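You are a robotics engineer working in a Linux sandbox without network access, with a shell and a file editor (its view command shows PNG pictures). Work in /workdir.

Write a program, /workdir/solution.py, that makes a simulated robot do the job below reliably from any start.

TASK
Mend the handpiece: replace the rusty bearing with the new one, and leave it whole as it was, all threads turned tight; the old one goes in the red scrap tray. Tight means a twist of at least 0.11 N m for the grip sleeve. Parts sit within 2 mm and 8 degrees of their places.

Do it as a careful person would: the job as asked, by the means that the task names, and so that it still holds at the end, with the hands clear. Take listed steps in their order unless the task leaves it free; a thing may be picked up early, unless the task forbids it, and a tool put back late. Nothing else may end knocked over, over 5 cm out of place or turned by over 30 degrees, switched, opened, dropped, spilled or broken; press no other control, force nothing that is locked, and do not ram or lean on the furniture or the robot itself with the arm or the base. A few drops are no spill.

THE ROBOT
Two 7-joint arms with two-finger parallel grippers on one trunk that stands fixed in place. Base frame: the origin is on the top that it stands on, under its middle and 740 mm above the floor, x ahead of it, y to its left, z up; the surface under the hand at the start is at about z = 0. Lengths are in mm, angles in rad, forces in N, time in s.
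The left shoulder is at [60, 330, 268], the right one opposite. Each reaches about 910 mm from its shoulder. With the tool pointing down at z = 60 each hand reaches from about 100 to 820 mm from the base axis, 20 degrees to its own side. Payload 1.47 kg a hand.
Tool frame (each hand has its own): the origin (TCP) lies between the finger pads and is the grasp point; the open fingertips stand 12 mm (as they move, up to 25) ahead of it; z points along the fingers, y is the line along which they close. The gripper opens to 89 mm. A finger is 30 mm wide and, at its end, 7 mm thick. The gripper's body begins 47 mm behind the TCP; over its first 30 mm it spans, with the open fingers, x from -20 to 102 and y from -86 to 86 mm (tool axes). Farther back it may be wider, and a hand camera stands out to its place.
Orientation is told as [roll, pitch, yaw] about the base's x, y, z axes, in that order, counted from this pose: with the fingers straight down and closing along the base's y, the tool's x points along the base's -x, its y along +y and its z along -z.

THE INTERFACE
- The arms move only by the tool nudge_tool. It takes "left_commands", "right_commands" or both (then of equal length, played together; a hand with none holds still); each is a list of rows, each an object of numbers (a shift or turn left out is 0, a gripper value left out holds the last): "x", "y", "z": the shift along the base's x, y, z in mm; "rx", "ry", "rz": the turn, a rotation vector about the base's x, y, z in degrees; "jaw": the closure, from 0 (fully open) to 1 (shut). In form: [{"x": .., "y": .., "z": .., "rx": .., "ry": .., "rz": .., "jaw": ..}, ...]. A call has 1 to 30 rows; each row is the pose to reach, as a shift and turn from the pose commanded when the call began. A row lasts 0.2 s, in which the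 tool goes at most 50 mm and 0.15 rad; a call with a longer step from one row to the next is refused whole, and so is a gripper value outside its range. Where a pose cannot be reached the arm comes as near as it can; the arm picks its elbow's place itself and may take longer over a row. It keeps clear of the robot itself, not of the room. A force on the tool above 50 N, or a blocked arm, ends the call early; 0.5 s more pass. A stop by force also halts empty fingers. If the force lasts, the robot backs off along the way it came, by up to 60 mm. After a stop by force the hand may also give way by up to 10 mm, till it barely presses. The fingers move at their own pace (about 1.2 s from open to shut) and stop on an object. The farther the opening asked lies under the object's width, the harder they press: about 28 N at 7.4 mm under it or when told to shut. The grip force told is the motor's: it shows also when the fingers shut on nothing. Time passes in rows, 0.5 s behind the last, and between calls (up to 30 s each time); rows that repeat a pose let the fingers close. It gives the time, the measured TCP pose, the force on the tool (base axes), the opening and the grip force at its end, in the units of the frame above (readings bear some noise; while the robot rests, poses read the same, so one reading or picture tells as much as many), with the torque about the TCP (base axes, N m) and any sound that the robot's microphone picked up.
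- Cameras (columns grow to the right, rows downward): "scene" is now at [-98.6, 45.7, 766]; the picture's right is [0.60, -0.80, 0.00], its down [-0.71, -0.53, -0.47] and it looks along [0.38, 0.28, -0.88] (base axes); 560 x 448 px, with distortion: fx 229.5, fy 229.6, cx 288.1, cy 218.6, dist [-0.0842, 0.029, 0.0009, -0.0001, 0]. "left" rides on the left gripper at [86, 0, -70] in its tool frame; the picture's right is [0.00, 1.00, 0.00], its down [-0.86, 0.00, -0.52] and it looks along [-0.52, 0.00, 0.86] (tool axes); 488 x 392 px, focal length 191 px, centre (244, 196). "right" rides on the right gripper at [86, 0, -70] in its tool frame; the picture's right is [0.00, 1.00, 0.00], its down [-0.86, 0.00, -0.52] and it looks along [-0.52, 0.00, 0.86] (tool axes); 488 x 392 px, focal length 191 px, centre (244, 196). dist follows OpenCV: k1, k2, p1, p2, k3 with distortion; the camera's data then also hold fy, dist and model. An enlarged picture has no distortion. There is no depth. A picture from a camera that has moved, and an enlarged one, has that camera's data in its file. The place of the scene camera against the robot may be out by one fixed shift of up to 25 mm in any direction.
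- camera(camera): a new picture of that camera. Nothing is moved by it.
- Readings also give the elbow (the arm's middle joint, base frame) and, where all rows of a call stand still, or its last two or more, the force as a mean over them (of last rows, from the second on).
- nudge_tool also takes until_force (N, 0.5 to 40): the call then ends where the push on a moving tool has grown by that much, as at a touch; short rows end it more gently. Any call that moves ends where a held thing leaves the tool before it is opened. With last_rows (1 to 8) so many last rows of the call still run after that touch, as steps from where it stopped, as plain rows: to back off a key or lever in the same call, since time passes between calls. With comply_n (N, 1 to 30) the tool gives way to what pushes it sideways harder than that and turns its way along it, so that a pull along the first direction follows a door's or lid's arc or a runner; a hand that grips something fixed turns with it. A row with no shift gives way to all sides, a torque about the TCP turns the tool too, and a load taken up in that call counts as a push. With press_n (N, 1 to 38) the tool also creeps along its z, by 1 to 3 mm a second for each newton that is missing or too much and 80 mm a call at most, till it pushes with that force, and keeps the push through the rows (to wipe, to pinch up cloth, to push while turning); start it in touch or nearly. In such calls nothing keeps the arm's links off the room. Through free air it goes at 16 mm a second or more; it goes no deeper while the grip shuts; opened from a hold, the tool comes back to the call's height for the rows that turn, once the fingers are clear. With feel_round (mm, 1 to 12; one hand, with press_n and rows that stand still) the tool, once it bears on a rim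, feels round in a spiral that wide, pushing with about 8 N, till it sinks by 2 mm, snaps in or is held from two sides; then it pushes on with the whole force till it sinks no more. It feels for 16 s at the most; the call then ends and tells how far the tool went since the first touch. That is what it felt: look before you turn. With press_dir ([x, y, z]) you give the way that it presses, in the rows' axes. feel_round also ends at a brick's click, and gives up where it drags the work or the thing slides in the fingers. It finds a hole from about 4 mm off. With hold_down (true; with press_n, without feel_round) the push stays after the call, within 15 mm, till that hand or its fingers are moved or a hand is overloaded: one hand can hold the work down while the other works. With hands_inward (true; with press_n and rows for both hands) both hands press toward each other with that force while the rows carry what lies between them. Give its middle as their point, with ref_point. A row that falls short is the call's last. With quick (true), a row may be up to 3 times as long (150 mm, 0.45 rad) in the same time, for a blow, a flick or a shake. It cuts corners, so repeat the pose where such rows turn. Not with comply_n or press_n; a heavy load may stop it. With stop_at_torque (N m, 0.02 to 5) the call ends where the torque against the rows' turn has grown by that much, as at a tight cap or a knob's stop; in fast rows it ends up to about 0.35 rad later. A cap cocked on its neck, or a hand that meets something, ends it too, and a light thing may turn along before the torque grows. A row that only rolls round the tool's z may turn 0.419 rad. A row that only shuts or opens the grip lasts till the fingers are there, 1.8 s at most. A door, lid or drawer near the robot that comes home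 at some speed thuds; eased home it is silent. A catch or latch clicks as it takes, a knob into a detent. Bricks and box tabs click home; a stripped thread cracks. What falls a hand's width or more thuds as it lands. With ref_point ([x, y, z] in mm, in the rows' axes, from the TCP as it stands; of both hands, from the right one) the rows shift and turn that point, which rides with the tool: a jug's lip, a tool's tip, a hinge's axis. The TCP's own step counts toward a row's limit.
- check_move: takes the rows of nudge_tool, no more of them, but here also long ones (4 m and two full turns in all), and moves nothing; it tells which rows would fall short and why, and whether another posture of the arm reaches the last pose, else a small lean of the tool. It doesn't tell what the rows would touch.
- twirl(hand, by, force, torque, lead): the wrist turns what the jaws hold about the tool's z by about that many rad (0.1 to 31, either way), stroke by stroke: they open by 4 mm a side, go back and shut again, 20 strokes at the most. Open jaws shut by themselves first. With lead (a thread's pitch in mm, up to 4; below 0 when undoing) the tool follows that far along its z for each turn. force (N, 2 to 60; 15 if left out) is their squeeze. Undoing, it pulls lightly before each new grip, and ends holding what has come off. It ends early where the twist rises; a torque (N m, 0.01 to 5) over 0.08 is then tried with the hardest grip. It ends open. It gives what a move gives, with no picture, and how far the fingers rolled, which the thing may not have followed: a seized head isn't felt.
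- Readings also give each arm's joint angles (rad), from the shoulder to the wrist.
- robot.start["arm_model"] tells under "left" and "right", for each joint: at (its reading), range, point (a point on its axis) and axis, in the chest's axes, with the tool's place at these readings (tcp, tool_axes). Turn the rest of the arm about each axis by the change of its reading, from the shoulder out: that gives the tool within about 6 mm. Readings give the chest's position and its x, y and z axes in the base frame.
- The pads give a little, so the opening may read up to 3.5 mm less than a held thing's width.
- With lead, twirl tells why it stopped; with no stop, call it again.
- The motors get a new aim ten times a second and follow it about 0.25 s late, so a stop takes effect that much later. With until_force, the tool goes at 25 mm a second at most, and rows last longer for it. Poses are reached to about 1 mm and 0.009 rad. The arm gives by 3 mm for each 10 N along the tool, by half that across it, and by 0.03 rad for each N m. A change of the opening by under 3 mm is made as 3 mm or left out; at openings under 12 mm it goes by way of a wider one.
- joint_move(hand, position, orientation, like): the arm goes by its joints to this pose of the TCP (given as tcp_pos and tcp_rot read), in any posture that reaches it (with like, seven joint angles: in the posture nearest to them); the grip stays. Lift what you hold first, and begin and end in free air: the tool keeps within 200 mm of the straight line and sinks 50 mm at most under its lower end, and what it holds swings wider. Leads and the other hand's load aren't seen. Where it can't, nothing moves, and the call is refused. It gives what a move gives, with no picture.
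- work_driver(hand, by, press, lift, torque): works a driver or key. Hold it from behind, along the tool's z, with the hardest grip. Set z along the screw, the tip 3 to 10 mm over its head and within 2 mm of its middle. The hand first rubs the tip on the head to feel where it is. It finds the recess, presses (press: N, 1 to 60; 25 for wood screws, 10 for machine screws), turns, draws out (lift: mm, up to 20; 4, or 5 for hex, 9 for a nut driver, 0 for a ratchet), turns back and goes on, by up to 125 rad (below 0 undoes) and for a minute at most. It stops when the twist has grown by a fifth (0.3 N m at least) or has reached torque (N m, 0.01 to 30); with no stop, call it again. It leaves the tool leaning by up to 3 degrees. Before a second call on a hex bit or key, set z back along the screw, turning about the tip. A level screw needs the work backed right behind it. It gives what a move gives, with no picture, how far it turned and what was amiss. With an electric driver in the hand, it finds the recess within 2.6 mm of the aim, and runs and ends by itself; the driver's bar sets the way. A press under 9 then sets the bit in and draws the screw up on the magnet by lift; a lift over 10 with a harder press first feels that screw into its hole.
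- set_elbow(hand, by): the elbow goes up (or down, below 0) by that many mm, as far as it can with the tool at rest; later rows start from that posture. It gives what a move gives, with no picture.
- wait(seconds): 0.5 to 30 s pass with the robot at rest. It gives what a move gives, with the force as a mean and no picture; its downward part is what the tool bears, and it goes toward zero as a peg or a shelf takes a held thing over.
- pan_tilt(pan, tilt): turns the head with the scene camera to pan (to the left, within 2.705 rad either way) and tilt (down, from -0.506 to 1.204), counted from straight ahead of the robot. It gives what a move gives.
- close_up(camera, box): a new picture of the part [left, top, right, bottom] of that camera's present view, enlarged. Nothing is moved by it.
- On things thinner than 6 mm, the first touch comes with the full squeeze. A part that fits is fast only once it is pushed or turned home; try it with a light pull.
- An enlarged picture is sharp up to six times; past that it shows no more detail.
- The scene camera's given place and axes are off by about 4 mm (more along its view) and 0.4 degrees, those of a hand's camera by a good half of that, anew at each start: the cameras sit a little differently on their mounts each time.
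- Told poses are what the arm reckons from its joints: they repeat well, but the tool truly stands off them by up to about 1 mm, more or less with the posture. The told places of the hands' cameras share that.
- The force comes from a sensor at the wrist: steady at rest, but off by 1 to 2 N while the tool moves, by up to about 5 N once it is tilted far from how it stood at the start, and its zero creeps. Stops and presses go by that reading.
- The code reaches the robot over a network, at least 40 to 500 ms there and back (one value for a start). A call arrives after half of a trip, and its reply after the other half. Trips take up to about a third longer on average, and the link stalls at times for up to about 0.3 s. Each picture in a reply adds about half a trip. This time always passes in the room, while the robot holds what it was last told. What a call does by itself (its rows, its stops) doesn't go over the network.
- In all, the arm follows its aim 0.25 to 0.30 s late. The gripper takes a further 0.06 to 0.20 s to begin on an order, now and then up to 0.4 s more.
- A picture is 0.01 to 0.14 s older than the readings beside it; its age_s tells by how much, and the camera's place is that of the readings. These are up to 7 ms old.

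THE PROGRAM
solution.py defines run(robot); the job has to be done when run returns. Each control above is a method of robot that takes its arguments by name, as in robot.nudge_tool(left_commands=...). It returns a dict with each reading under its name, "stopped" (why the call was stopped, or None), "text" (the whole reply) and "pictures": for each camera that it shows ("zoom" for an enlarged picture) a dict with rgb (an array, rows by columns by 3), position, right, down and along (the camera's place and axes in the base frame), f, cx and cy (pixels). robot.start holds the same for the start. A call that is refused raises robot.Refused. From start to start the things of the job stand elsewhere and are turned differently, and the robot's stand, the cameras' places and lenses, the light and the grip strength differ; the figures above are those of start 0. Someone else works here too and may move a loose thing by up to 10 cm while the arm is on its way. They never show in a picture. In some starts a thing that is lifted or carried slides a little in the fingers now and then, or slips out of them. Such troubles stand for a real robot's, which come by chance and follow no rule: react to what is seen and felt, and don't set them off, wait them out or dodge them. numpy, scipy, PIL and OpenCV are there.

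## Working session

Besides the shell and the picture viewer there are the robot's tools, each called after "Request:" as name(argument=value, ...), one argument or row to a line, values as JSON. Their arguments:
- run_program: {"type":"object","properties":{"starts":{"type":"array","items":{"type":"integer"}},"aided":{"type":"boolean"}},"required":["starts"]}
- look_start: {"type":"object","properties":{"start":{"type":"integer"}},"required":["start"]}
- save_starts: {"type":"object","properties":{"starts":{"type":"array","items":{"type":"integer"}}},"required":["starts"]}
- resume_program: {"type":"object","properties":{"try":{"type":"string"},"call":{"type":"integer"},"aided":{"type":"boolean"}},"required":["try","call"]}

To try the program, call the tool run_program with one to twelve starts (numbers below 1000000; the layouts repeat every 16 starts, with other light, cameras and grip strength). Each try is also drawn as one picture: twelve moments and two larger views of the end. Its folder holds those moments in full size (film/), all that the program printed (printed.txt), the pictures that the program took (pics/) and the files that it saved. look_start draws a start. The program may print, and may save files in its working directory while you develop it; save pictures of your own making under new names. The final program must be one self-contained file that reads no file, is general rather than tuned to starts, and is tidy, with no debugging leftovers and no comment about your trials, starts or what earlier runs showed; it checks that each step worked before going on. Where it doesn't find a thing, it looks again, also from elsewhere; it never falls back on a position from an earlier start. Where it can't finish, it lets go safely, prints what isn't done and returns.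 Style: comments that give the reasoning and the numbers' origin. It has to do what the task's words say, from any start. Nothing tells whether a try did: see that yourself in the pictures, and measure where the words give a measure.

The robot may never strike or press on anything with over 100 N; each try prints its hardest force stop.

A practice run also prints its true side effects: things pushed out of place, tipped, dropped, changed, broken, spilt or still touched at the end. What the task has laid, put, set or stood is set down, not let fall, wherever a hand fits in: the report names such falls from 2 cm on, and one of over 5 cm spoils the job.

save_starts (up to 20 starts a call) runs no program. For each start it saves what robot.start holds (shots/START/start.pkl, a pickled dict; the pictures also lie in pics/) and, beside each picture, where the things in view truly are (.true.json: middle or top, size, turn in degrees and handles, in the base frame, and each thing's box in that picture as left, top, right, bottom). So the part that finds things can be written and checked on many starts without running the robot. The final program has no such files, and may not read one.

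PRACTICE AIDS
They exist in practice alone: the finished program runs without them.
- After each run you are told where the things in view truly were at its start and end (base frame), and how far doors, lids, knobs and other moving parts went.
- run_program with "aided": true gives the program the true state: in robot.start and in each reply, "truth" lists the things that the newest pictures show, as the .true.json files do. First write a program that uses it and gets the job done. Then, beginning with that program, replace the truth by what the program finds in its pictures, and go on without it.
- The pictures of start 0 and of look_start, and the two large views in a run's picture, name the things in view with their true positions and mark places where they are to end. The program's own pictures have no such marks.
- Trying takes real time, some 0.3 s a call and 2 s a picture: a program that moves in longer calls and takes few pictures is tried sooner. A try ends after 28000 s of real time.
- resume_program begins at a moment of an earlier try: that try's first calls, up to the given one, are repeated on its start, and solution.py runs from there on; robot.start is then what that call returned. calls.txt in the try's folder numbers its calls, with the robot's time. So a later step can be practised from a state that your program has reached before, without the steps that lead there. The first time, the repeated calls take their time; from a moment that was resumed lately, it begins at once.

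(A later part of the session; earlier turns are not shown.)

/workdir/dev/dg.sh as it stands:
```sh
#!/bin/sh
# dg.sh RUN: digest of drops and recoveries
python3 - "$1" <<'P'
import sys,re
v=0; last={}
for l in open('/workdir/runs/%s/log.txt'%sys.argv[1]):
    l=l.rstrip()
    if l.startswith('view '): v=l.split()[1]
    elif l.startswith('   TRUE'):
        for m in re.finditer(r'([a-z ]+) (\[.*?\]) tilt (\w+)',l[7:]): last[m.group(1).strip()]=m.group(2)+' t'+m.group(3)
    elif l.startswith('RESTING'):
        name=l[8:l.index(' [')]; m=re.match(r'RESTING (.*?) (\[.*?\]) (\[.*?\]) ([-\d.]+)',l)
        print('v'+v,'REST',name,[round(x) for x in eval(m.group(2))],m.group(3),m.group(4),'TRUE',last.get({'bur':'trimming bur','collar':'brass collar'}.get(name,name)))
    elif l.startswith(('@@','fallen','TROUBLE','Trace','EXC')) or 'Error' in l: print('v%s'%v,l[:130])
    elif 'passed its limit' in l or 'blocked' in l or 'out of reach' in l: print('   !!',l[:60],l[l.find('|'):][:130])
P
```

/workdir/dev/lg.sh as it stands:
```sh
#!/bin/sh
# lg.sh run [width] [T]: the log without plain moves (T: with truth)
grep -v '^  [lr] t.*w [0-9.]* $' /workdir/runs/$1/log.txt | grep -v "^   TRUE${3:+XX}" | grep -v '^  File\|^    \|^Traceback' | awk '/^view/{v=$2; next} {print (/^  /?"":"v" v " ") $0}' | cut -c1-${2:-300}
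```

View /workdir/pics/m.png

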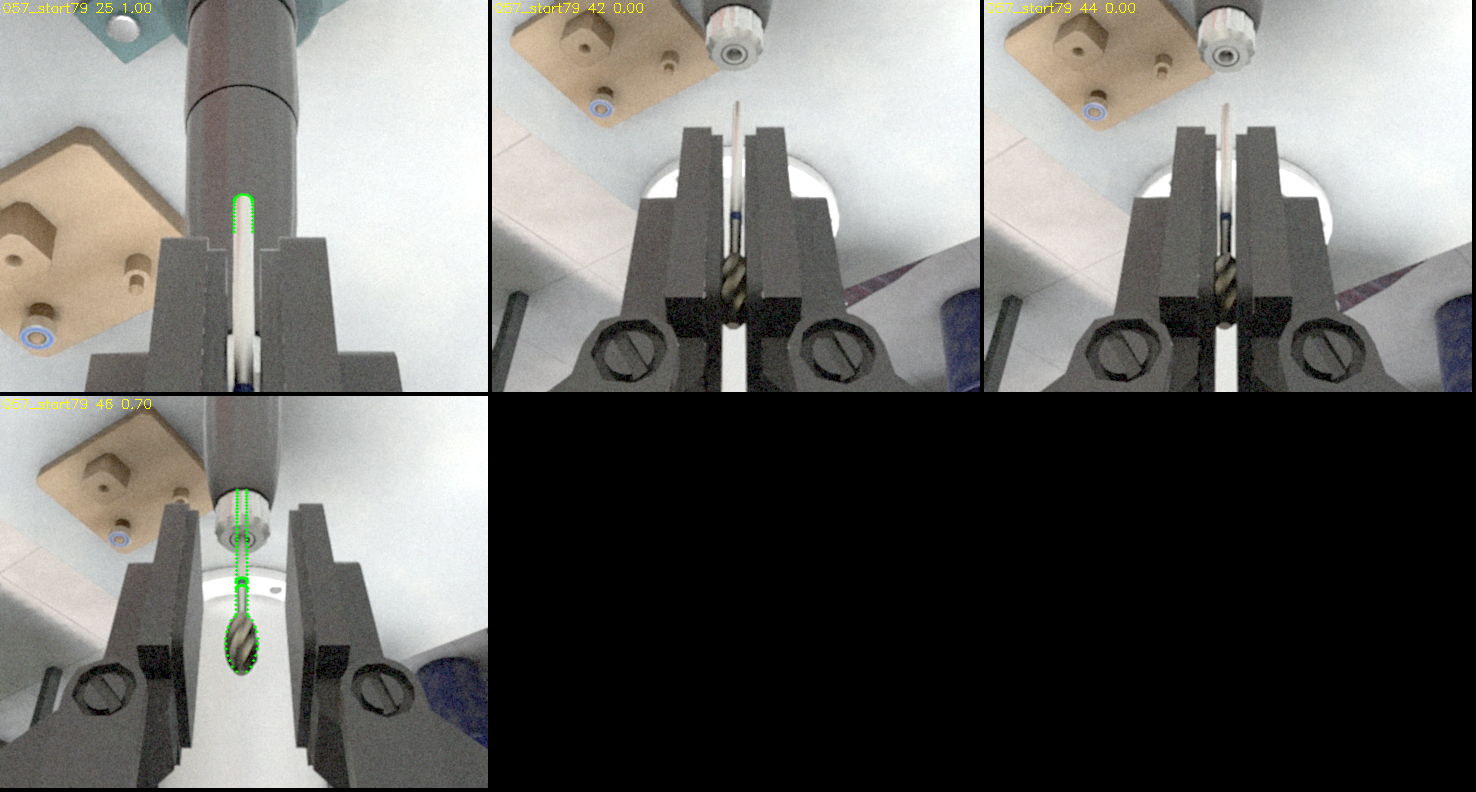

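```bash
cd /workdir; dev/lg.sh 057_start57 170 T| awk '/@@ cycle 3/{f=1} f' | head -36; dev/dg.sh 057_start65
```

```text
v60 @@ cycle 3 [1.16, 0.6, 0.0]
v60 ==== step remove bur 5
v60 stance [90.31, 181.04, 58.0] -0.61 0.24 -1.23 -10.02 -2.0
v60 stance [164.97, 171.79, 120.0] 0.0 0.24 -0.0 30.0 30
v61 axis [0.29, 0.19, 0.0] 0.71
v61 stance [165.22, 172.02, 120.0] 0.0 0.24 -0.0 30.0 30
v62 height bur [0.06, 0.04, 143.07] 0.65
   TRUE trimming bur [165, 172, 170] tilt 0
v62 ease 0.0 190.0:-0.2(0) 191.3:0.0(0)
   TRUE trimming bur [165, 172, 190] tilt 0
   TRUE trimming bur [164, 172, 202] tilt 0
v62 stance [90.31, 181.04, 58.0] -0.61 0.24 -1.23 -9.62 -1.92
   TRUE trimming bur [165, 172, 216] tilt 0
   TRUE trimming bur [92, 185, 217] tilt 1
   TRUE trimming bur [93, 185, 217] tilt 1
v63 board again [68.31, 179.04, 0.0] 0.9
v64 board fits [0.14, 0.16, 0.69, 0.15]
v65 band 0.25 0.35
v65 held bur [6.45, -0.0, 46.81] 1.0 was [6.45, -0.0, 46.81]
   TRUE trimming bur [91, 181, 217] tilt 1
   TRUE trimming bur [91, 181, 76] tilt 1
   TRUE trimming bur [91, 182, 67] tilt 1
v66 block [0.18, -0.23, 0.0] 0.45
   TRUE trimming bur [91, 181, 67] tilt 1
v67 band -6.25 0.13
v67 held bur [6.45, -0.0, 46.81] 1.0 was [6.45, -0.0, 46.81]
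   TRUE trimming bur [91, 180, 57] tilt 1
   TRUE new bearing [53, 199, 21] tilt 0; trimming bur [91, 181, 47] tilt 0; parts board [71, 179, 13] tilt 0
v67 entry bur [-0.0, -0.0, 0.0] None
   TRUE trimming bur [91, 180, 36] tilt 0; parts board [71, 178, 13] tilt 0
v67 bur in block 10.01
v67 ==== step install bur 5
v67 stance [90.34, 180.46, 58.0] -0.61 0.24 -1.23 -9.51 -1.9
v68 board again [70.34, 178.46, 0.0] 0.89
v69 board fits [0.13, 0.17, 0.68, 0.17]
v70 standing bur [91.29, 180.19, 10.0] [0.19, -0.1, 0.0] 0.73
v11 @@ cycle 0 [0.0, -0.0, 0.0]
v27 @@ cycle 1 [0.01, 1.46, 0.0]
v47 @@ cycle 2 [-0.0, -0.0, 0.0]
v58 TROUBLE the part has left the fingers
v73 @@ cycle 3 [0.19, 0.9, 0.0]
```

```bash
cd /workdir && ./py dev/final.py && wc solution.py && cp solution.py dev/final_058.py && rm -rf dev/src_058 && cp -r src dev/src_058 && awk '{ if (length($0) > 110) c++ } END {print c+0}' solution.py && sed -n 1,330p solution.py
```

```text
unused edges eye
once __call__
1704 lines
 1703 11206 89269 solution.py
45
"""Replace the rusty bearing of a dental handpiece and put the handpiece together again.

Lengths are in mm, forces in N, angles in rad. Heights count from the bench top.
"""
import itertools
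import math

import cv2
import numpy as np
from scipy.optimize import least_squares
from scipy.spatial.transform import Rotation

UP = np.array([0.0, 0.0, 1.0])
FINGERTIP = 25.0    # the fingertips stand this far ahead of the TCP at openings up to 26 mm


class Trouble(Exception):
    """A step could not be done."""


def turn(vector):
    """The rotation matrix of a rotation vector."""
    return Rotation.from_rotvec(vector).as_matrix()


def turn_vector(matrix):
    return Rotation.from_matrix(matrix).as_rotvec()


def wrap(angle):
    return (angle + math.pi) % (2 * math.pi) - math.pi


def unit(vectors):
    return vectors / np.linalg.norm(vectors, axis=-1, keepdims=True)


def at(place, height):
    return np.array([place[0], place[1], height], float)


def toward(bearing):
    return np.array([math.cos(bearing), math.sin(bearing), 0.0])


def apart(a, b):
    """The distance between two places, seen from above."""
    return math.hypot(a[0] - b[0], a[1] - b[1])


# ------------------------------------------------------------------------------------------------
# Shapes. Each gives the edges that an eye would see, as points and tangents in its own frame.
# The sizes are the parts' own, as measured in enlarged pictures.
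# ------------------------------------------------------------------------------------------------

class Turned:
    """A part of revolution that stands on its origin."""

    def __init__(self, outline, bore, circles):
        self.z, self.r = np.array(outline, float).T      # (height, outer radius) from the foot up
        self.bore = bore                                 # radius of the hole through it
        self.circles = circles                           # (height, radius) of its sharp edges
        self.height, self.radius = self.z[-1], self.r.max()

    def above(self, height):
        """The part without what lies under a height."""
        outline = [(height, np.interp(height, self.z, self.r))] + [p for p in zip(self.z, self.r) if p[0] > height]
        return Turned(outline, self.bore, [circle for circle in self.circles if circle[0] >= height])

    def edges(self, eye):
        points, tangents = [], []
        for z, r in self.circles:
            a = np.linspace(0, 2 * math.pi, int(12 + 8 * r), endpoint=False)
            points.append(np.c_[r * np.cos(a), r * np.sin(a), np.full_like(a, z)])
            tangents.append(np.c_[-np.sin(a), np.cos(a), 0 * a])
        # The outline against the background: where the line of sight grazes the surface.
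        z = np.arange(self.z[0] + 0.4, self.height - 0.3, max(0.7, self.height / 45))
        r = np.interp(z, self.z, self.r)
        slope = (np.interp(z + 0.2, self.z, self.r) - np.interp(z - 0.2, self.z, self.r)) / 0.4
        cosine = (r + slope * (eye[2] - z)) / max(math.hypot(eye[0], eye[1]), 1e-3)
        z, r, slope, cosine = (v[np.abs(cosine) < 0.95] for v in (z, r, slope, cosine))
        for side in (-1, 1):
            a = math.atan2(eye[1], eye[0]) + side * np.arccos(cosine)
            points.append(np.c_[r * np.cos(a), r * np.sin(a), z])
            tangents.append(unit(np.c_[slope * np.cos(a), slope * np.sin(a), np.ones_like(a)]))
        return np.vstack(points), np.vstack(tangents)

    def contains(self, points):
        r = np.hypot(points[..., 0], points[..., 1])
        outer = np.interp(points[..., 2], self.z, self.r, left=0, right=0)
        return (r < outer - 0.12) & (r > self.bore)


class Slab:
    """A block with cut corners that stands on its origin; only its upper rim shows well."""

    def __init__(self, length, width, height, corner):
        self.half, self.height, self.corner = np.array([length, width]) / 2, height, corner

    def edges(self, eye):
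        (u, v), c = self.half, self.corner
        ring = np.array([(u, v - c), (u - c, v), (c - u, v), (-u, v - c),
                         (-u, c - v), (c - u, -v), (u - c, -v), (u, c - v)])
        points, tangents = [], []
        for a, b in zip(ring, np.roll(ring, -1, axis=0)):
            count = max(1, round(24 * np.linalg.norm(b - a) / (u + v)))
            for share in (np.arange(count) + 0.5) / count:
                points.append(at(a + share * (b - a), self.height))
                tangents.append(at(unit(b - a), 0))
        return np.array(points), np.array(tangents)

    def contains(self, points):
        flat = np.abs(points[..., :2])
        return ((flat < self.half - 0.2).all(-1) & (flat.sum(-1) < self.half.sum() - self.corner - 0.2)
                & (points[..., 2] > 0) & (points[..., 2] < self.height - 0.2))


MOTOR = Turned([(50, 13), (86, 13), (86.01, 8.25), (92, 8.25), (92.01, 6.2), (97, 6.2), (97.01, 4.65),
                (124, 4.65)], 0, [(86, 13), (124, 4.65)])
SPINDLE = Turned([(124, 3), (160.5, 3), (161, 2.5)], 0, [(160.5, 3), (161, 2.5), (161, 1.9)])
RUSTY_RING = Turned([(0, 6.1), (0.4, 6.5), (4.6, 6.5), (5, 6.1)], 3.0, [(0.4, 6.5), (5, 6.15), (5, 3.3)])
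SEALED_RING = Turned([(0, 6.1), (0.4, 6.5), (4.6, 6.5), (5, 6.1)], 3.0,
                     [(0.4, 6.5), (5, 6.15), (5, 5.55), (5, 4.2)])
BRASS_RING = Turned([(0, 5.6), (0.4, 6), (7.6, 6), (8, 5.6)], 3.1, [(0.4, 6), (7.6, 6), (8, 5.55), (8, 3.7)])
TUBE = Turned([(0, 12.3), (20, 12), (28, 11.5), (40, 10.75), (52, 9.5), (64, 7.0)], 3.2,
              [(0, 12.3), (64, 7.0), (64, 3.4)])
NOSE = Turned([(0, 6.4), (8, 6.4), (10, 4.9)], 3.1, [(0, 3.8), (0.1, 6.4), (10, 4.9), (10, 3.2)])
CUTTER = Turned([(0, 1.175), (39, 1.175), (41, 2.5), (44, 3.2), (47, 3.0), (50, 2.0), (52, 0.5)], 0,
                [(30, 1.175), (32, 1.175)])
TIP = Turned([(0, 0.9), (0.3, 1.175), (7, 1.175)], 0, [(0.3, 1.175)])    # the end of the bur's shank
PLATE = Slab(83.4, 75.4, 8, 4)
BLOCK = Slab(19.4, 19.4, 26, 3)
FUNNEL = Turned([(25.9, 0), (26, 0)], 0, [(26, 3.5)])
PEG = Turned([(8, 4.5), (18, 4.5), (18.01, 2.5), (23, 2.5)], 0, [(18, 4.5), (23, 2.5)])
TRAY = Slab(90, 70, 20, 3)


# ------------------------------------------------------------------------------------------------
# Seeing: pictures, and shapes fitted to their edges.
# ------------------------------------------------------------------------------------------------

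MOUNT_DOUBT = np.array([2.0] * 3 + [0.003] * 3)    # a hand camera sits about 2 mm and 0.25 degrees off


class View:
    """An enlarged picture of a hand camera, with the tool's pose and the camera's mounting error."""

    def __init__(self, picture, arm):
        self.rgb = np.asarray(picture['rgb'], np.float32)
        self.focal, self.centre = picture['f'], np.array([picture['cx'], picture['cy']]) - 0.5
        # The camera's pose is reckoned from the tool's, as it is the tool that must meet what is seen.
        self.tcp, self.tool, self.opening = arm.tcp, arm.tool, arm.opening
        self.lens, self.lens_axes = arm.lens, arm.lens_axes
        self.remount(arm.mount)
        # The square root evens out the grain between dark and bright places.
        self.tone = cv2.GaussianBlur(np.sqrt(self.rgb + 4), (0, 0), 1.0)
        gx, gy = (cv2.Sobel(self.tone, cv2.CV_32F, *order) / 8 for order in ((1, 0), (0, 1)))
        power = (gx * gx + gy * gy).sum(-1)
        self.grain = math.sqrt(max(np.median(power), 1e-4))
        # Edge directions as doubled angles, so that dark-to-light and light-to-dark count alike,
        # and scaled by the contrast around, so that faint edges count nearly as much as bold ones.
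        self.grainlines = (np.dstack([(gx * gx - gy * gy).sum(-1), 2 * (gx * gy).sum(-1)])
                           / (cv2.GaussianBlur(power, (0, 0), 2.5) + (2.5 * self.grain) ** 2)[..., None])

    def remount(self, mount):
        """Correct the told camera pose by a shift and a turn in the tool's axes."""
        self.eye = self.tcp + self.tool @ (self.lens + mount[:3])
        self.axes = self.tool @ turn(mount[3:]) @ self.lens_axes

    def project(self, points):
        local = (points - self.eye) @ self.axes
        return self.centre + self.focal * local[..., :2] / np.maximum(local[..., 2:], 1)

    def inside(self, pixels, margin=0):
        size = np.array(self.rgb.shape[1::-1])
        return ((pixels >= margin) & (pixels <= size - 1 - margin)).all(-1)

    def blueness(self, points):
        """Log B/R of the colours at points."""
        colours = np.log(sample(self.tone, self.project(points)[None])[0])
        return 2 * (colours[:, 2] - colours[:, 0])    # twice, as the tone is a square root

    def in_fingers(self, points):
        """Whether points lie in the fingers (30 wide, 9 thick at the tip, thicker behind) or their pads."""
        x, y, z = np.moveaxis((points - self.tcp) @ self.tool, -1, 0)
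        side = np.abs(y) - self.opening / 2
        return (np.abs(x) < 15) & (z < FINGERTIP) & (side > -0.4) & (side < 9 + 0.5 * (FINGERTIP - z))

    def behind_fingers(self, points):
        """Whether far points lie in the part of the picture that the fingers take up."""
        x, y, z = np.moveaxis((points - self.eye) @ self.tool, -1, 0)
        scale = (FINGERTIP - self.lens[2]) / np.maximum(z, 1)    # to where the rays pass the fingertips
        ahead = self.lens[0] + scale * x - 18
        return (ahead < 0) & (np.abs(scale * y) < self.opening / 2 + 16 - ahead)

    def outline(self, points, tangents):
        """The pixels of edge points and the normals of the edges there."""
        pixels = self.project(points)
        along = unit(self.project(points + 0.05 * tangents) - pixels + 1e-9)
        return pixels, np.c_[-along[:, 1], along[:, 0]]

    def snap(self, pixels, normals, reach):
        """How far along its normal the nearest clear edge lies from each pixel, and how clear it is."""
        steps = np.arange(-reach - 1.5, reach + 1.6, 0.5)
        along = np.c_[normals[:, 1], -normals[:, 0]]
        line = pixels[:, None] + steps[:, None] * normals[:, None]
        tone = sum(sample(self.tone, line + k * along[:, None]) for k in (-2, 0, 2)) / 3
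        slope = np.linalg.norm(tone[:, 2:] - tone[:, :-2], axis=-1)
        middle = slope[:, 1:-1]
        peaks = middle * ((middle >= slope[:, :-2]) & (middle > slope[:, 2:]))
        best = np.argmax(peaks * np.exp(-(steps[2:-2] / reach) ** 2), axis=1)
        rows = np.arange(len(pixels))
        before, top, after = (slope[rows, best + k] for k in (0, 1, 2))
        fine = np.clip((after - before) / np.maximum(2 * (2 * top - before - after), 1e-6), -0.5, 0.5)
        peak = peaks[rows, best]
        return steps[best + 2] + 0.5 * fine, peak ** 2 / (peak ** 2 + (2 * self.grain) ** 2)


def sample(image, pixels):
    pixels = pixels.astype(np.float32)
    return cv2.remap(image, pixels[..., 0], pixels[..., 1], cv2.INTER_LINEAR, borderMode=cv2.BORDER_REPLICATE)


def doubled(normals):
    return np.c_[normals[:, 0] ** 2 - normals[:, 1] ** 2, 2 * normals[:, 0] * normals[:, 1]]


class Pose:
    """Where a thing stands and how it is turned; `match` tells how well it fitted a picture.

    A fallen thing is tilted about the y of its frame, so that the frame can stay level.
    """

    def __init__(self, origin, frame=None, match=0.0, tilt=0.0):
        self.origin = np.array(origin, float)
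        self.frame = np.eye(3) if frame is None else frame
        self.axes = self.frame @ turn([0, tilt, 0]) if tilt else self.frame
        self.match, self.tilt = match, tilt

    def __call__(self, points):
        return self.origin + np.asarray(points, float) @ self.axes.T

    def moved(self, step):
        """Shifted along and turned about the axes of its frame."""
        return Pose(self.origin + self.frame @ step[:3], self.frame @ turn(step[3:]), tilt=self.tilt)

    def edges(self, pieces, view):
        """The edges of the pieces that show in the view, in the pieces' own frame."""
        eye = (view.eye - self.origin) @ self.axes
        found = [(shape.edges(eye - offset), offset) for shape, offset in pieces]
        points = np.vstack([p + offset for (p, _), offset in found])
        tangents = np.vstack([t for (_, t), _ in found])
        rays = points + np.geomspace(0.3, 300, 110)[:, None, None] * unit(eye - points)
        hidden = [shape.contains(rays - offset) for shape, offset in pieces] + [view.in_fingers(self(rays))]
        shown = ~np.any(hidden, axis=(0, 1)) & view.inside(view.project(self(points)), 4)
        return points[shown], tangents[shown]

    def outline(self, edges, view):
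        return view.outline(self(edges[0]), edges[1] @ self.axes.T)


def agreement(view, pieces, pose):
    """The share of the pieces' outline that runs along edges of the picture: 0 by chance, 1 at best."""
    pixels, normals = pose.outline(pose.edges(pieces, view), view)
    if len(pixels) < 20:
        return 0.0
    lines = sample(view.grainlines, pixels[None])[0]
    return float(np.clip((lines * doubled(normals)).sum(-1), -1, 1).mean())


def search(view, pieces, pose, span, keep=4):
    """The likeliest poses within +-span (shifts, turns) of a pose, by trying a lattice of them."""
    edges = pose.edges(pieces, view)
    if len(edges[0]) < 20:
        return []
    edges = tuple(e[::1 + len(e) // 250] for e in edges)
    pixels = view.project(pose(edges[0]))
    # The lattice is as fine in pixels along each free direction, with about 8000 points at most.
    travel = np.array([np.linalg.norm(view.project(pose.moved(step)(edges[0])) - pixels, axis=1).mean()
                       for step in np.diag(span)])
    pitch = 2.0
    while np.prod(2 * np.ceil(travel / pitch - 1e-6) + 1) > 8000:
        pitch *= 1.15
    ticks = [np.linspace(-s, s, 2 * int(np.ceil(t / pitch - 1e-6)) + 1) for s, t in zip(span, travel)]
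    shifts = np.array(list(itertools.product(*ticks[:3])))
    lines = cv2.GaussianBlur(view.grainlines, (0, 0), 0.5 * pitch)
    steps, scores = [], []
    for rotation in itertools.product(*ticks[3:]):
        turned = pose.moved(np.r_[0, 0, 0, rotation])
        normals = turned.outline(edges, view)[1]
        tried = view.project(turned(edges[0]) + (shifts @ pose.frame.T)[:, None])
        scores.append((sample(lines, tried) * doubled(normals)).sum((1, 2)))
        steps.append(np.c_[shifts, np.tile(rotation, (len(shifts), 1))])
    steps, scores = np.vstack(steps), np.concatenate(scores)
    cells = steps * travel / np.maximum(span, 1e-9) / pitch
    found = []
    while len(found) < keep and np.isfinite(scores).any():
        best = np.argmax(scores)
        found.append((pose.moved(steps[best]), pitch))
        scores[np.abs(cells - cells[best]).max(1) < 2.5] = -np.inf
    return found


def refine(views, pieces, pose, sigma, reach, mount=None):
    """Draw a pose onto the edges near its outline; sigma is its doubt (0 holds a direction fixed).

    Given a guess at the camera's mounting error, that is solved for too and returned with the pose.
    """
    sigma = np.r_[sigma, MOUNT_DOUBT * (mount is not None)]
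    free = sigma > 0
    state = np.zeros(12)

    def apply(values):
        state[free] = values * sigma[free]
        if mount is not None:
            for view in views:
                view.remount(state[6:])
        return pose.moved(state[:6])

    def misfit(values):
        now = apply(values)
        gaps = [((view.project(now(points)) - goals) * normals).sum(1) * weights
                for view, points, goals, normals, weights in pairs]
        return np.r_[np.concatenate(gaps), values]

    values = np.r_[np.zeros(6), np.zeros(6) if mount is None else mount / MOUNT_DOUBT][free]
    for window in (reach, max(reach / 2, 2.5), 2.5, 2.0, 2.0):
        now, pairs = apply(values), []
        for view in views:
            edges = now.edges(pieces, view)
```

```bash
cd /workdir && sed -n 330,760p solution.py
```

```text
            edges = now.edges(pieces, view)
            if len(edges[0]) >= 20:
                pixels, normals = now.outline(edges, view)
                gap, clear = view.snap(pixels, normals, window)
                # Far edges are likely other things' edges. Neighbouring points err alike, so each
                # counts as good to only about 3 px.
                weights = clear / np.hypot(1, 2 * gap / window) / 3
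                pairs.append((view, edges[0], pixels + gap[:, None] * normals, normals, weights))
        if pairs:
            values = least_squares(misfit, values, method='lm', max_nfev=40).x
    result = apply(values)
    result.match = float(np.mean([agreement(view, pieces, result) for view in views]))
    return result, state[6:]


def fit(view, pieces, pose, span):
    """The pose within +-span (shifts, turns) at which the pieces fit the view best."""
    span = np.array(span, float)
    fits = [refine([view], pieces, start, span, 1.5 * pitch)[0] for start, pitch in search(view, pieces, pose, span)]
    return max(fits, key=lambda found: found.match, default=pose.moved(np.zeros(6)))


class Plan:
    """A view laid out flat as a plan of the bench, 2 mm a cell, in colours relative to the bench's grey."""

    CELL = 2.0
    # Hue (the angle in the plane of log R/G and log B/G), least strength of colour, length, width.
    LOOKS = {'holder': (math.radians(180), 0.10, 60, 60),
             'board': (math.radians(-52), 0.25, 84, 76),
             'tray': (math.radians(0), 0.45, 90, 70)}

    def __init__(self, view, centre, half, height=8):
        ticks = np.arange(-half, half + 1, self.CELL)
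        self.places = np.dstack(np.meshgrid(centre[0] + ticks, centre[1] + ticks, indexing='ij'))
        self.eye, self.height = view.eye, height
        ground = np.dstack([self.places, np.full(self.places.shape[:2], height)])
        pixels = view.project(ground)
        self.seen, self.hidden = view.inside(pixels), view.behind_fingers(ground)
        logs = np.log(cv2.GaussianBlur(sample(view.rgb, pixels), (0, 0), 1.0) + 4)
        fine = logs - cv2.GaussianBlur(logs, (0, 0), 1.5)
        self.detail = np.sqrt(cv2.GaussianBlur((fine ** 2).mean(-1), (0, 0), 1.5))
        self.light = logs.mean(-1)
        # The bench is the brightest large thing in view, so the brighter cells give its grey.
        bright = self.seen & (self.light >= np.percentile(self.light[self.seen], 55))
        colour = logs[..., [0, 2]] - logs[..., 1:2]
        colour -= np.median(colour[bright], axis=0)
        self.light -= np.median(self.light[bright])
        self.hue, self.strength = np.arctan2(colour[..., 1], colour[..., 0]), np.linalg.norm(colour, axis=-1)
        self.tint = np.linalg.norm(cv2.GaussianBlur(colour, (0, 0), 2.5), axis=-1)

    def find(self, name, count=1):
        """The best places for a rectangle of the thing's colour and size with other colours around it."""
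        hue, strength, length, width = self.LOOKS[name]
        like = (np.exp(-(wrap(self.hue - hue) / 0.35) ** 2) * np.minimum(self.strength / strength, 1) ** 2
                * self.seen * (self.light > -2.2)).astype(np.float32)
        x, y = np.meshgrid(*[np.arange(-36, 37) * self.CELL] * 2, indexing='ij')
        yaws, scores = np.radians(np.arange(0, 180, 7.5)), []
        for c, s in zip(np.cos(yaws), np.sin(yaws)):
            outside = np.maximum(np.abs(c * x + s * y) - length / 2, np.abs(c * y - s * x) - width / 2)
            body, rim = outside < 0, (outside > 2) & (outside < 14)
            scores.append(cv2.filter2D(like, -1, body / body.sum() - rim / rim.sum(), borderType=cv2.BORDER_CONSTANT))
        score, yaw, found = np.max(scores, axis=0), yaws[np.argmax(scores, axis=0)], []
        for _ in range(count):
            cell = np.unravel_index(score.argmax(), score.shape)
            found.append(Pose(at(self.places[cell], 0), turn(yaw[cell] * UP), float(score[cell])))
            score[self.gap_to(self.places[cell]) < length] = -1
        return found

    def gap_to(self, place):
        return np.linalg.norm(self.places - place[:2], axis=-1)

    def clearance(self, free):
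        """How far each cell lies from the nearest one that is not free."""
        return cv2.distanceTransform(np.pad(free, 1).astype(np.uint8), cv2.DIST_L2, 5)[1:-1, 1:-1] * self.CELL

    def bench(self, place):
        """The clearance on the bare bench around a place. The floor and the leaflet are as grey as the
        bench, so the faintest edge counts, and only what hangs together with the place."""
        faintest = 0.004 + 1.5 * np.percentile(self.detail[self.seen], 20)
        clear = self.clearance(self.seen & (self.tint < 0.06) & (self.light > -1.4) & (self.detail < faintest))
        patches = cv2.connectedComponents((clear > 25).astype(np.uint8))[1]
        return clear * np.isin(patches, patches[(self.gap_to(place) < 140) & (patches > 0)])

    def things(self, known=()):
        """The cells that show a thing other than known upright cylinders (x, y, radius, height).

        A thing has colour or sharp edges; the hand's own shadow has neither.
        """
        things = self.seen & ~self.hidden & ((self.tint > 0.15) | (self.detail > 0.025))
        for x, y, radius, height in known:
            for z in np.arange(0, min(height, 0.7 * self.eye[2]) + 5, 10):
                scale = (self.eye[2] - self.height) / (self.eye[2] - z)
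                things &= self.gap_to(self.eye[:2] + scale * ((x, y) - self.eye[:2])) > scale * radius + 4
        return things

    def gaps(self, known):
        """A function that tells how far points lie from such things, seen from above; below 0 within them."""
        things = self.things(known)
        cells = self.clearance(~things) - self.clearance(things)

        def look_up(points):
            index = np.round((points[:, :2] - self.places[0, 0]) / self.CELL).astype(int)
            return cells[tuple(np.clip(index, 0, len(cells) - 1).T)]

        return look_up

    def specks(self, count, known):
        """The places of small things, those that stand alone first."""
        fresh = self.things(known)
        detail = np.minimum(self.detail, 0.04) * fresh
        score, found = (cv2.GaussianBlur(detail, (0, 0), 2) - cv2.GaussianBlur(detail, (0, 0), 8)) * fresh, []
        while len(found) < count and score.max() > 0.004:
            found.append(at(self.places[np.unravel_index(score.argmax(), score.shape)], 0))
            score[self.gap_to(found[-1]) < 18] = 0
        return found


# ------------------------------------------------------------------------------------------------
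# Moving: one arm, with its hand and its camera.
# ------------------------------------------------------------------------------------------------

TOOL_DOWN = np.diag([-1.0, 1.0, -1.0])    # the tool's axes at roll, pitch and yaw 0
FULL_OPENING = 88.7
TCP = np.zeros(3)


def facing(bearing, lean=0.0):
    """The tool's axes with the camera's side toward a bearing, and the wrist leaning over to that side.

    Such a lean keeps the pads vertical, so they can still take an upright part.
    """
    return turn((bearing - math.pi) * UP) @ TOOL_DOWN @ turn([0, -lean, 0])


def bearing_of(tool):
    return math.atan2(tool[0, 1], -tool[1, 1])


def lean_of(tool):
    return math.atan2(-tool[2, 0], -tool[2, 2])


class Arm:
    def __init__(self, robot, side):
        self.robot, self.side = robot, side
        self.sign = 1 if side == 'left' else -1
        self.shoulder = np.array(robot.start['arm_model'][side]['point'][0]) + robot.start['chest position']
        self.mount = np.zeros(6)    # the camera's mounting error: shift and turn in the tool's axes
        self.holding = 0.0          # the width of what the fingers hold
        self.spare = 6.0            # how far to keep from the limits of reach; it grows when one is met
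        self.read(robot.start)
        self.forget_aim()
        picture = robot.start['pictures'][side]
        self.frame, self.focal = np.array(np.shape(picture['rgb'])[1::-1], float), picture['f']
        self.lens = (picture['position'] - self.tcp) @ self.tool
        self.lens_axes = self.tool.T @ np.array([picture['right'], picture['down'], picture['along']]).T

    def call(self, control, **arguments):
        try:
            return getattr(self.robot, control)(**arguments)
        except self.robot.Refused as refusal:
            raise Trouble('%s was refused: %s' % (control, refusal)) from None

    def read(self, reply):
        self.reply = reply
        self.tcp = np.array(reply[self.side + '_tcp_pos'], float)
        self.tool = Rotation.from_euler('xyz', reply[self.side + '_tcp_rot']).as_matrix() @ TOOL_DOWN
        self.force = np.array(reply[self.side + '_force'], float)
        self.opening = reply[self.side + '_opening']
        self.joints = reply[self.side + '_joint angles']
        self.twist = reply[self.side + '_wrist_torque'][2]
        self.still = False
        return reply

    def heard(self, sound):
        return sound in str(self.reply.get('heard'))

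    def fell_short(self):
        return 'out of reach' in self.reply['text']

    def emptied(self):
        return self.opening < self.holding - 2.5

    def forget_aim(self):
        """Rows count from the commanded pose, which is not told; start again from the reading."""
        self.aim, self.aim_tool, self.trust = self.tcp.copy(), self.tool.copy(), 1

    def do(self, control, **arguments):
        """Call one of the robot's own routines for this hand."""
        reply = self.read(self.call(control, hand=self.side, **arguments))
        self.forget_aim()
        return reply

    def play(self, poses, opening=None, loaded=False, **options):
        """Go through poses [(place, axes), ...], one a row. Returns whether the last was reached."""
        rows = []
        for place, tool in poses:
            numbers = np.r_[place - self.aim, np.degrees(turn_vector(tool @ self.aim_tool.T))]
            rows.append(dict(zip(('x', 'y', 'z', 'rx', 'ry', 'rz'), numbers.tolist())))
            if opening is not None:
                rows[-1]['jaw'] = min(max(1 - opening / FULL_OPENING, 0.0), 1.0)
        reply = self.read(self.call('nudge_tool', **{self.side + '_commands': rows}, **options))
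        if self.emptied():
            self.forget_aim()
            raise Trouble('the part has left the fingers')
        if self.fell_short() or reply['stopped']:
            self.spare = min(self.spare + 10 * self.fell_short(), 36)
            self.forget_aim()
            return False
        self.aim, self.aim_tool = np.array(poses[-1][0], float), poses[-1][1]
        self.still = len(rows) > 1 and rows[-1] == rows[-2]
        if not loaded:
            # The joints land up to 0.4 mm off their aim, differently each time: average that out.
            # More than that in free air means that the aim was lost track of.
            self.trust = min(self.trust + 1, 5) if np.linalg.norm(self.tcp - self.aim) < 0.9 else 1
            self.aim += (self.tcp - self.aim) / self.trust
            self.aim_tool = turn(turn_vector(self.tool @ self.aim_tool.T) / self.trust) @ self.aim_tool
        return True

    def move(self, place, tool=None, point=TCP, step=30.0, rest=0, **options):
        """Take a point of the tool straight to a place, `step` mm a row, and stay for `rest` rows.

        Returns whether it got there.
        """
        tool = self.aim_tool if tool is None else tool
        while True:
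            start = self.aim + self.aim_tool @ point
            shift, twist = place - start, turn_vector(tool @ self.aim_tool.T)
            count = math.ceil(max(np.linalg.norm(shift) / step, np.linalg.norm(twist) / 0.14, 1))
            shares = np.arange(1, min(count, 30 - rest) + 1) / count
            tools = [turn(share * twist) @ self.aim_tool for share in shares]
            poses = [(start + share * shift - axes @ point, axes) for share, axes in zip(shares, tools)]
            reached = self.play(poses + poses[-1:] * rest, **options)
            if not reached or len(poses) == count:
                return reached

    def settle(self, place, tool=None, point=TCP, **options):
        """Go to a pose in free air, again if need be, till the reading agrees with it."""
        tool = self.aim_tool if tool is None else tool
        for _ in range(4):
            if not self.move(place, tool, point, rest=1, **options):
                raise Trouble('the hand was stopped on its way to %s' % np.round(place))
            if np.linalg.norm(self.tcp + self.tool @ point - place) < 0.45:
                break

    def polar(self, place):
        """The azimuth and the distance of a place from the shoulder."""
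        return math.atan2(place[1] - self.shoulder[1], place[0] - self.shoulder[0]), apart(place, self.shoulder)

    def within_reach(self, place):
        """The place nearest to the one given that the upright hand reaches at travelling height."""
        azimuth, distance = self.polar(place)
        return at(self.shoulder + np.clip(distance, 170, 620) * toward(azimuth), 0)

    def strain(self, place, tool):
        """How far the wrist would stand outside the shell that it reaches, between the folded and the stretched arm.

        By the arm's model the wrist is 247 mm behind the TCP and 76 mm aside, toward the shoulder.
        """
        behind = place - 247 * tool[:, 2] - self.shoulder
        along = behind @ tool[:, 2]
        distance = math.hypot(np.linalg.norm(behind - along * tool[:, 2]) - 76, along)
        return max(max(129 - distance, distance - 648) + self.spare, 0)

    def swing(self, place, tool, **options):
        """Go to a pose on an arc about the shoulder. So the hand never nears the arm's own base,
        and the wrist never rolls through its end stop, where the camera faces the shoulder."""
        def state(point, axes):
            azimuth, distance = self.polar(point)
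            return np.array([azimuth, distance, point[2], wrap(bearing_of(axes) - azimuth), lean_of(axes)])

        start, end = state(self.aim, self.aim_tool), state(place, tool)
        start[3] = self.sign * self.joints[6] + wrap(start[3] - self.sign * self.joints[6])
        change = end - start
        length = np.linalg.norm([change[0] * max(start[1], end[1]), change[1], change[2]])
        count = math.ceil(max(length / 35, math.hypot(change[0] + change[3], change[4]) / 0.125, 1))
        poses = []
        for share in np.arange(1, count + 1) / count:
            azimuth, distance, height, roll, lean = start + share * change
            poses.append((at(self.shoulder + distance * toward(azimuth), height), facing(azimuth + roll, lean)))
        if not all(self.play(poses[k:k + 30], **options) for k in range(0, count, 30)):
            raise Trouble('the hand was stopped on its way to %s' % np.round(place))

    def jump(self, place, bearing, lean=0.0):
        """Go by the joints to a pose high up, into the plain posture with the elbow on top."""
        azimuth = self.polar(place)[0]
        self.do('joint_move', position=[float(v) for v in place],
                orientation=Rotation.from_matrix(facing(bearing, lean) @ TOOL_DOWN).as_euler('xyz').tolist(),
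                like=[-self.sign * azimuth, 0, 0, 1.5, 0, 1.6, self.sign * wrap(bearing - azimuth)])

    def load(self):
        """The weight that the hand bears, as a mean at rest."""
        self.read(self.call('wait', seconds=1.5))
        return -self.force[2]

    def fingers(self, opening):
        self.play([(self.aim, self.aim_tool)], opening, loaded=True)
        self.still = True

    def look(self, point=None, radius=None):
        """A picture of what lies within a radius of a point, or of all that the camera sees."""
        if not self.still:
            self.move(self.aim, rest=1, loaded=True)    # the arm takes a moment to come to rest
        low, high = np.zeros(2), self.frame
        if point is not None:
            x, y, depth = ((point - self.tcp) @ self.tool - self.lens - self.mount[:3]) @ self.lens_axes
            scale = self.focal / max(depth, 20)
            half = self.frame * np.clip(scale * radius / self.frame[1], 1 / 12, 1 / 2)    # sharp up to 6 times
            low = np.clip(self.frame / 2 + scale * np.array([x, y]) - half, 0, self.frame - 2 * half)
            high = np.minimum(low + 2 * half, self.frame)
        return View(self.call('close_up', camera=self.side, box=np.r_[low, high].tolist())['pictures']['zoom'], self)


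# ------------------------------------------------------------------------------------------------
# The job. The handpiece stands upright in a bolted holder. Its parts come off upward in the order
# bur, dust cap, grip sleeve, collar, bearing, and go on again the other way round.
# ------------------------------------------------------------------------------------------------

class Part:
    def __init__(self, name, shape, seat, lead, width, rests=0, slack=1.0, handle=0, ways=None):
        self.name, self.shape = name, shape
        self.seat = seat        # the height of its foot on the handpiece
        self.lead = lead        # how far its foot stands ahead of the TCP when it is held
        self.width = width      # the opening that the fingers read on it
        self.rests = rests      # how far above its seat it stays till it is screwed or pressed home
        self.slack = slack      # how far off a picture may put its height there
        self.handle = handle    # how far past its middle it is gripped when it has fallen
        # The ways in which it can come to rest: the tilt of its axis and the height of its middle.
        self.ways = ways or [(0, shape.height / 2), (math.pi / 2, shape.radius)]
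        self.long = shape.height > 4 * shape.radius
        self.centred = [(shape, -shape.height / 2 * UP)]

    def judge(self, views, pose):
        """Any straight edge passes for the bur's shank, so the blue band on it must show as well."""
        if self.shape is CUTTER:
            # The band is 5 to 7 mm past the middle.
            blues = [view.blueness(pose(np.outer(np.arange(-14, 12), UP))) for view in views]
            bands = [blue[18:23].max() - max(np.median(blue[:14]), blue[-1]) for blue in blues]
            pose.match += np.clip(np.mean(bands) - 0.2, -0.4, 0.1) * 2
        return pose


# Each lead gives the deepest grip that keeps the pads on the part alone and the fingertips off what lies under it.
BUR = Part('bur', CUTTER, 143, 48, 5.0, 0, 2.5, handle=18, ways=[(1.525, 2.4)])
CAP = Part('dust cap', NOSE, 151, 25.5, 12.6, 1, 1.5, ways=[(0, 5), (math.pi / 2, 6.4), (2.2, 6.8), (math.pi, 5)])
SLEEVE = Part('grip sleeve', TUBE, 86, 36, 23.2, 3, 1.5, handle=4, ways=[(0, 32), (1.62, 11.3)])
COLLAR = Part('collar', BRASS_RING, 129, 25.5, 11.8)
OLD = Part('rusty bearing', RUSTY_RING, 124, 19, 12.5)
NEW = Part('new bearing', SEALED_RING, 124, 19, 12.7)

SPINDLE_TOP = 161.0
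BAND, HEAD = 31.0, 44.0    # how far the bur's blue band and the widest place of its head are from its tip
BEARING_PEG, SPARE_PEG, BUR_BLOCK = np.array([[-22.0, -16, 0], [22, -16, 0], [0, 20, 0]])   # on the board
BOARD_TOP, PEG_SHOULDER, BLOCK_TOP, TRAY_FLOOR = 10.0, 18.0, 26.0, 4.0    # the block's hole ends at the board's top
BOARD = [(PLATE, np.zeros(3)), (BLOCK, BUR_BLOCK), (FUNNEL, BUR_BLOCK), (PEG, SPARE_PEG), (PEG, BEARING_PEG)]
HOMES = {NEW: at(BEARING_PEG, PEG_SHOULDER), BUR: at(BUR_BLOCK, BOARD_TOP)}    # their feet on the board
TRAVEL = 238.0    # TCP height: the fingertips clear the bur by 18 mm, and a held bur the spindle by 29 mm
LOW = 110.0       # TCP height: the fingertips clear the tallest loose part by 20 mm
STROKE = 2.9      # the wrist's turn in one stroke on the sleeve
PADS = np.array([0.0, 0.0, 20.0])    # where the pads take a small part, in the tool's frame
STEEP = 0.5       # the hand leans more than this only to right a fallen part
TIP_OVER = -0.95  # a ring that lay on its side, let go at this lean, is 20 degrees past its tipping point

# The hand as points in the tool's frame, from boxes: x from, x to, half width, and the z of the front.
HAND = np.array([(x, y, front - behind)
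                 for least, most, side, front in ((-15, 15, 30, FINGERTIP), (-15, 15, 42, 5), (-12, 12, 68, -8),
                                                  (-40, 40, 53, -47), (0, 113, 20, -60))
                 for x in np.linspace(least, most, 2 + (most - least) // 12)
                 for y in np.linspace(-side, side, 2 + side // 6) for behind in (0, 30)])
WRIST = np.array([at(55 * toward(k * math.pi / 6), -behind) for k in range(12) for behind in range(130, 390, 25)])


def alone(shape):
    return [(shape, np.zeros(3))]


class Bench:
    """Where things are, and how the hand gets to them."""

    def __init__(self, robot):
        self.arms = [Arm(robot, 'left'), Arm(robot, 'right')]
        self.arm = None                 # the arm at work; the other one waits out of the way
        self.stand = self.axis = None   # the handpiece's measured pose, and its axis as last seen
        self.board = self.tray = None
        self.plan = self.clear = None   # a plan of the bench, and the free room at each of its cells
        self.back = None                # the x at which the bare bench ends and the leaflet stands
        self.barred = []                # places and bearings at which the hand has met something
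        self.mounted = [OLD, COLLAR, SLEEVE, CAP, BUR]
        self.on_board = {NEW: HOMES[NEW]}    # part: its foot in the board's frame
        self.parked = {}                     # part: where its foot was last seen
        self.lost_at = None                  # where to begin looking for a part that is in none of these

    def rest(self, arm):
        """Put an arm high up at its own side."""
        azimuth = arm.sign * math.radians(80)
        arm.jump(at(arm.shoulder + 380 * toward(azimuth), 450), azimuth)

    def rise(self, height=TRAVEL):
        arm = self.arm
        if arm.aim[2] < height - 1:
            arm.move(at(arm.aim, height))
        if lean_of(arm.aim_tool) < -STEEP:
            arm.move(arm.aim, facing(bearing_of(arm.aim_tool)))

    def use(self, arm, place, bearing, lean=0.0):
        """Bring an arm high over a place, after sending the other away."""
        if arm is not self.arm:
            self.rest(self.arms[1 - self.arms.index(arm)])
        self.arm = arm
        arm.jump(at(place, 400), bearing, lean)

    def travel(self, place, tool, height=TRAVEL):
        """Go over everything to above a place. A steep lean is taken up only there, as the wrist sweeps wide."""
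        arm = self.arm
        self.rise(height)
        if abs(arm.joints[2]) > 1.7:    # left to itself, the elbow wanders till a joint is at its end
            azimuth, distance = arm.polar(arm.aim)
            high = at(arm.shoulder + np.clip(distance, 250, 500) * toward(azimuth), 400)
            arm.swing(high, facing(azimuth))
            arm.jump(high, azimuth)
        steep = lean_of(tool) < -STEEP
        arm.swing(at(place, height), facing(bearing_of(tool)) if steep else tool)
        if steep:
            arm.settle(at(place, height), tool)

    def touch(self, height, step=0.8, force=3.0):
        """Go down to a TCP height. Returns the height at which something was met, or None."""
        arm = self.arm
        reached = arm.move(at(arm.aim, height), step=step, rest=1, until_force=force)
        if arm.fell_short():
            raise Trouble('the hand does not reach down to %s' % np.round(at(arm.tcp, height)))
```

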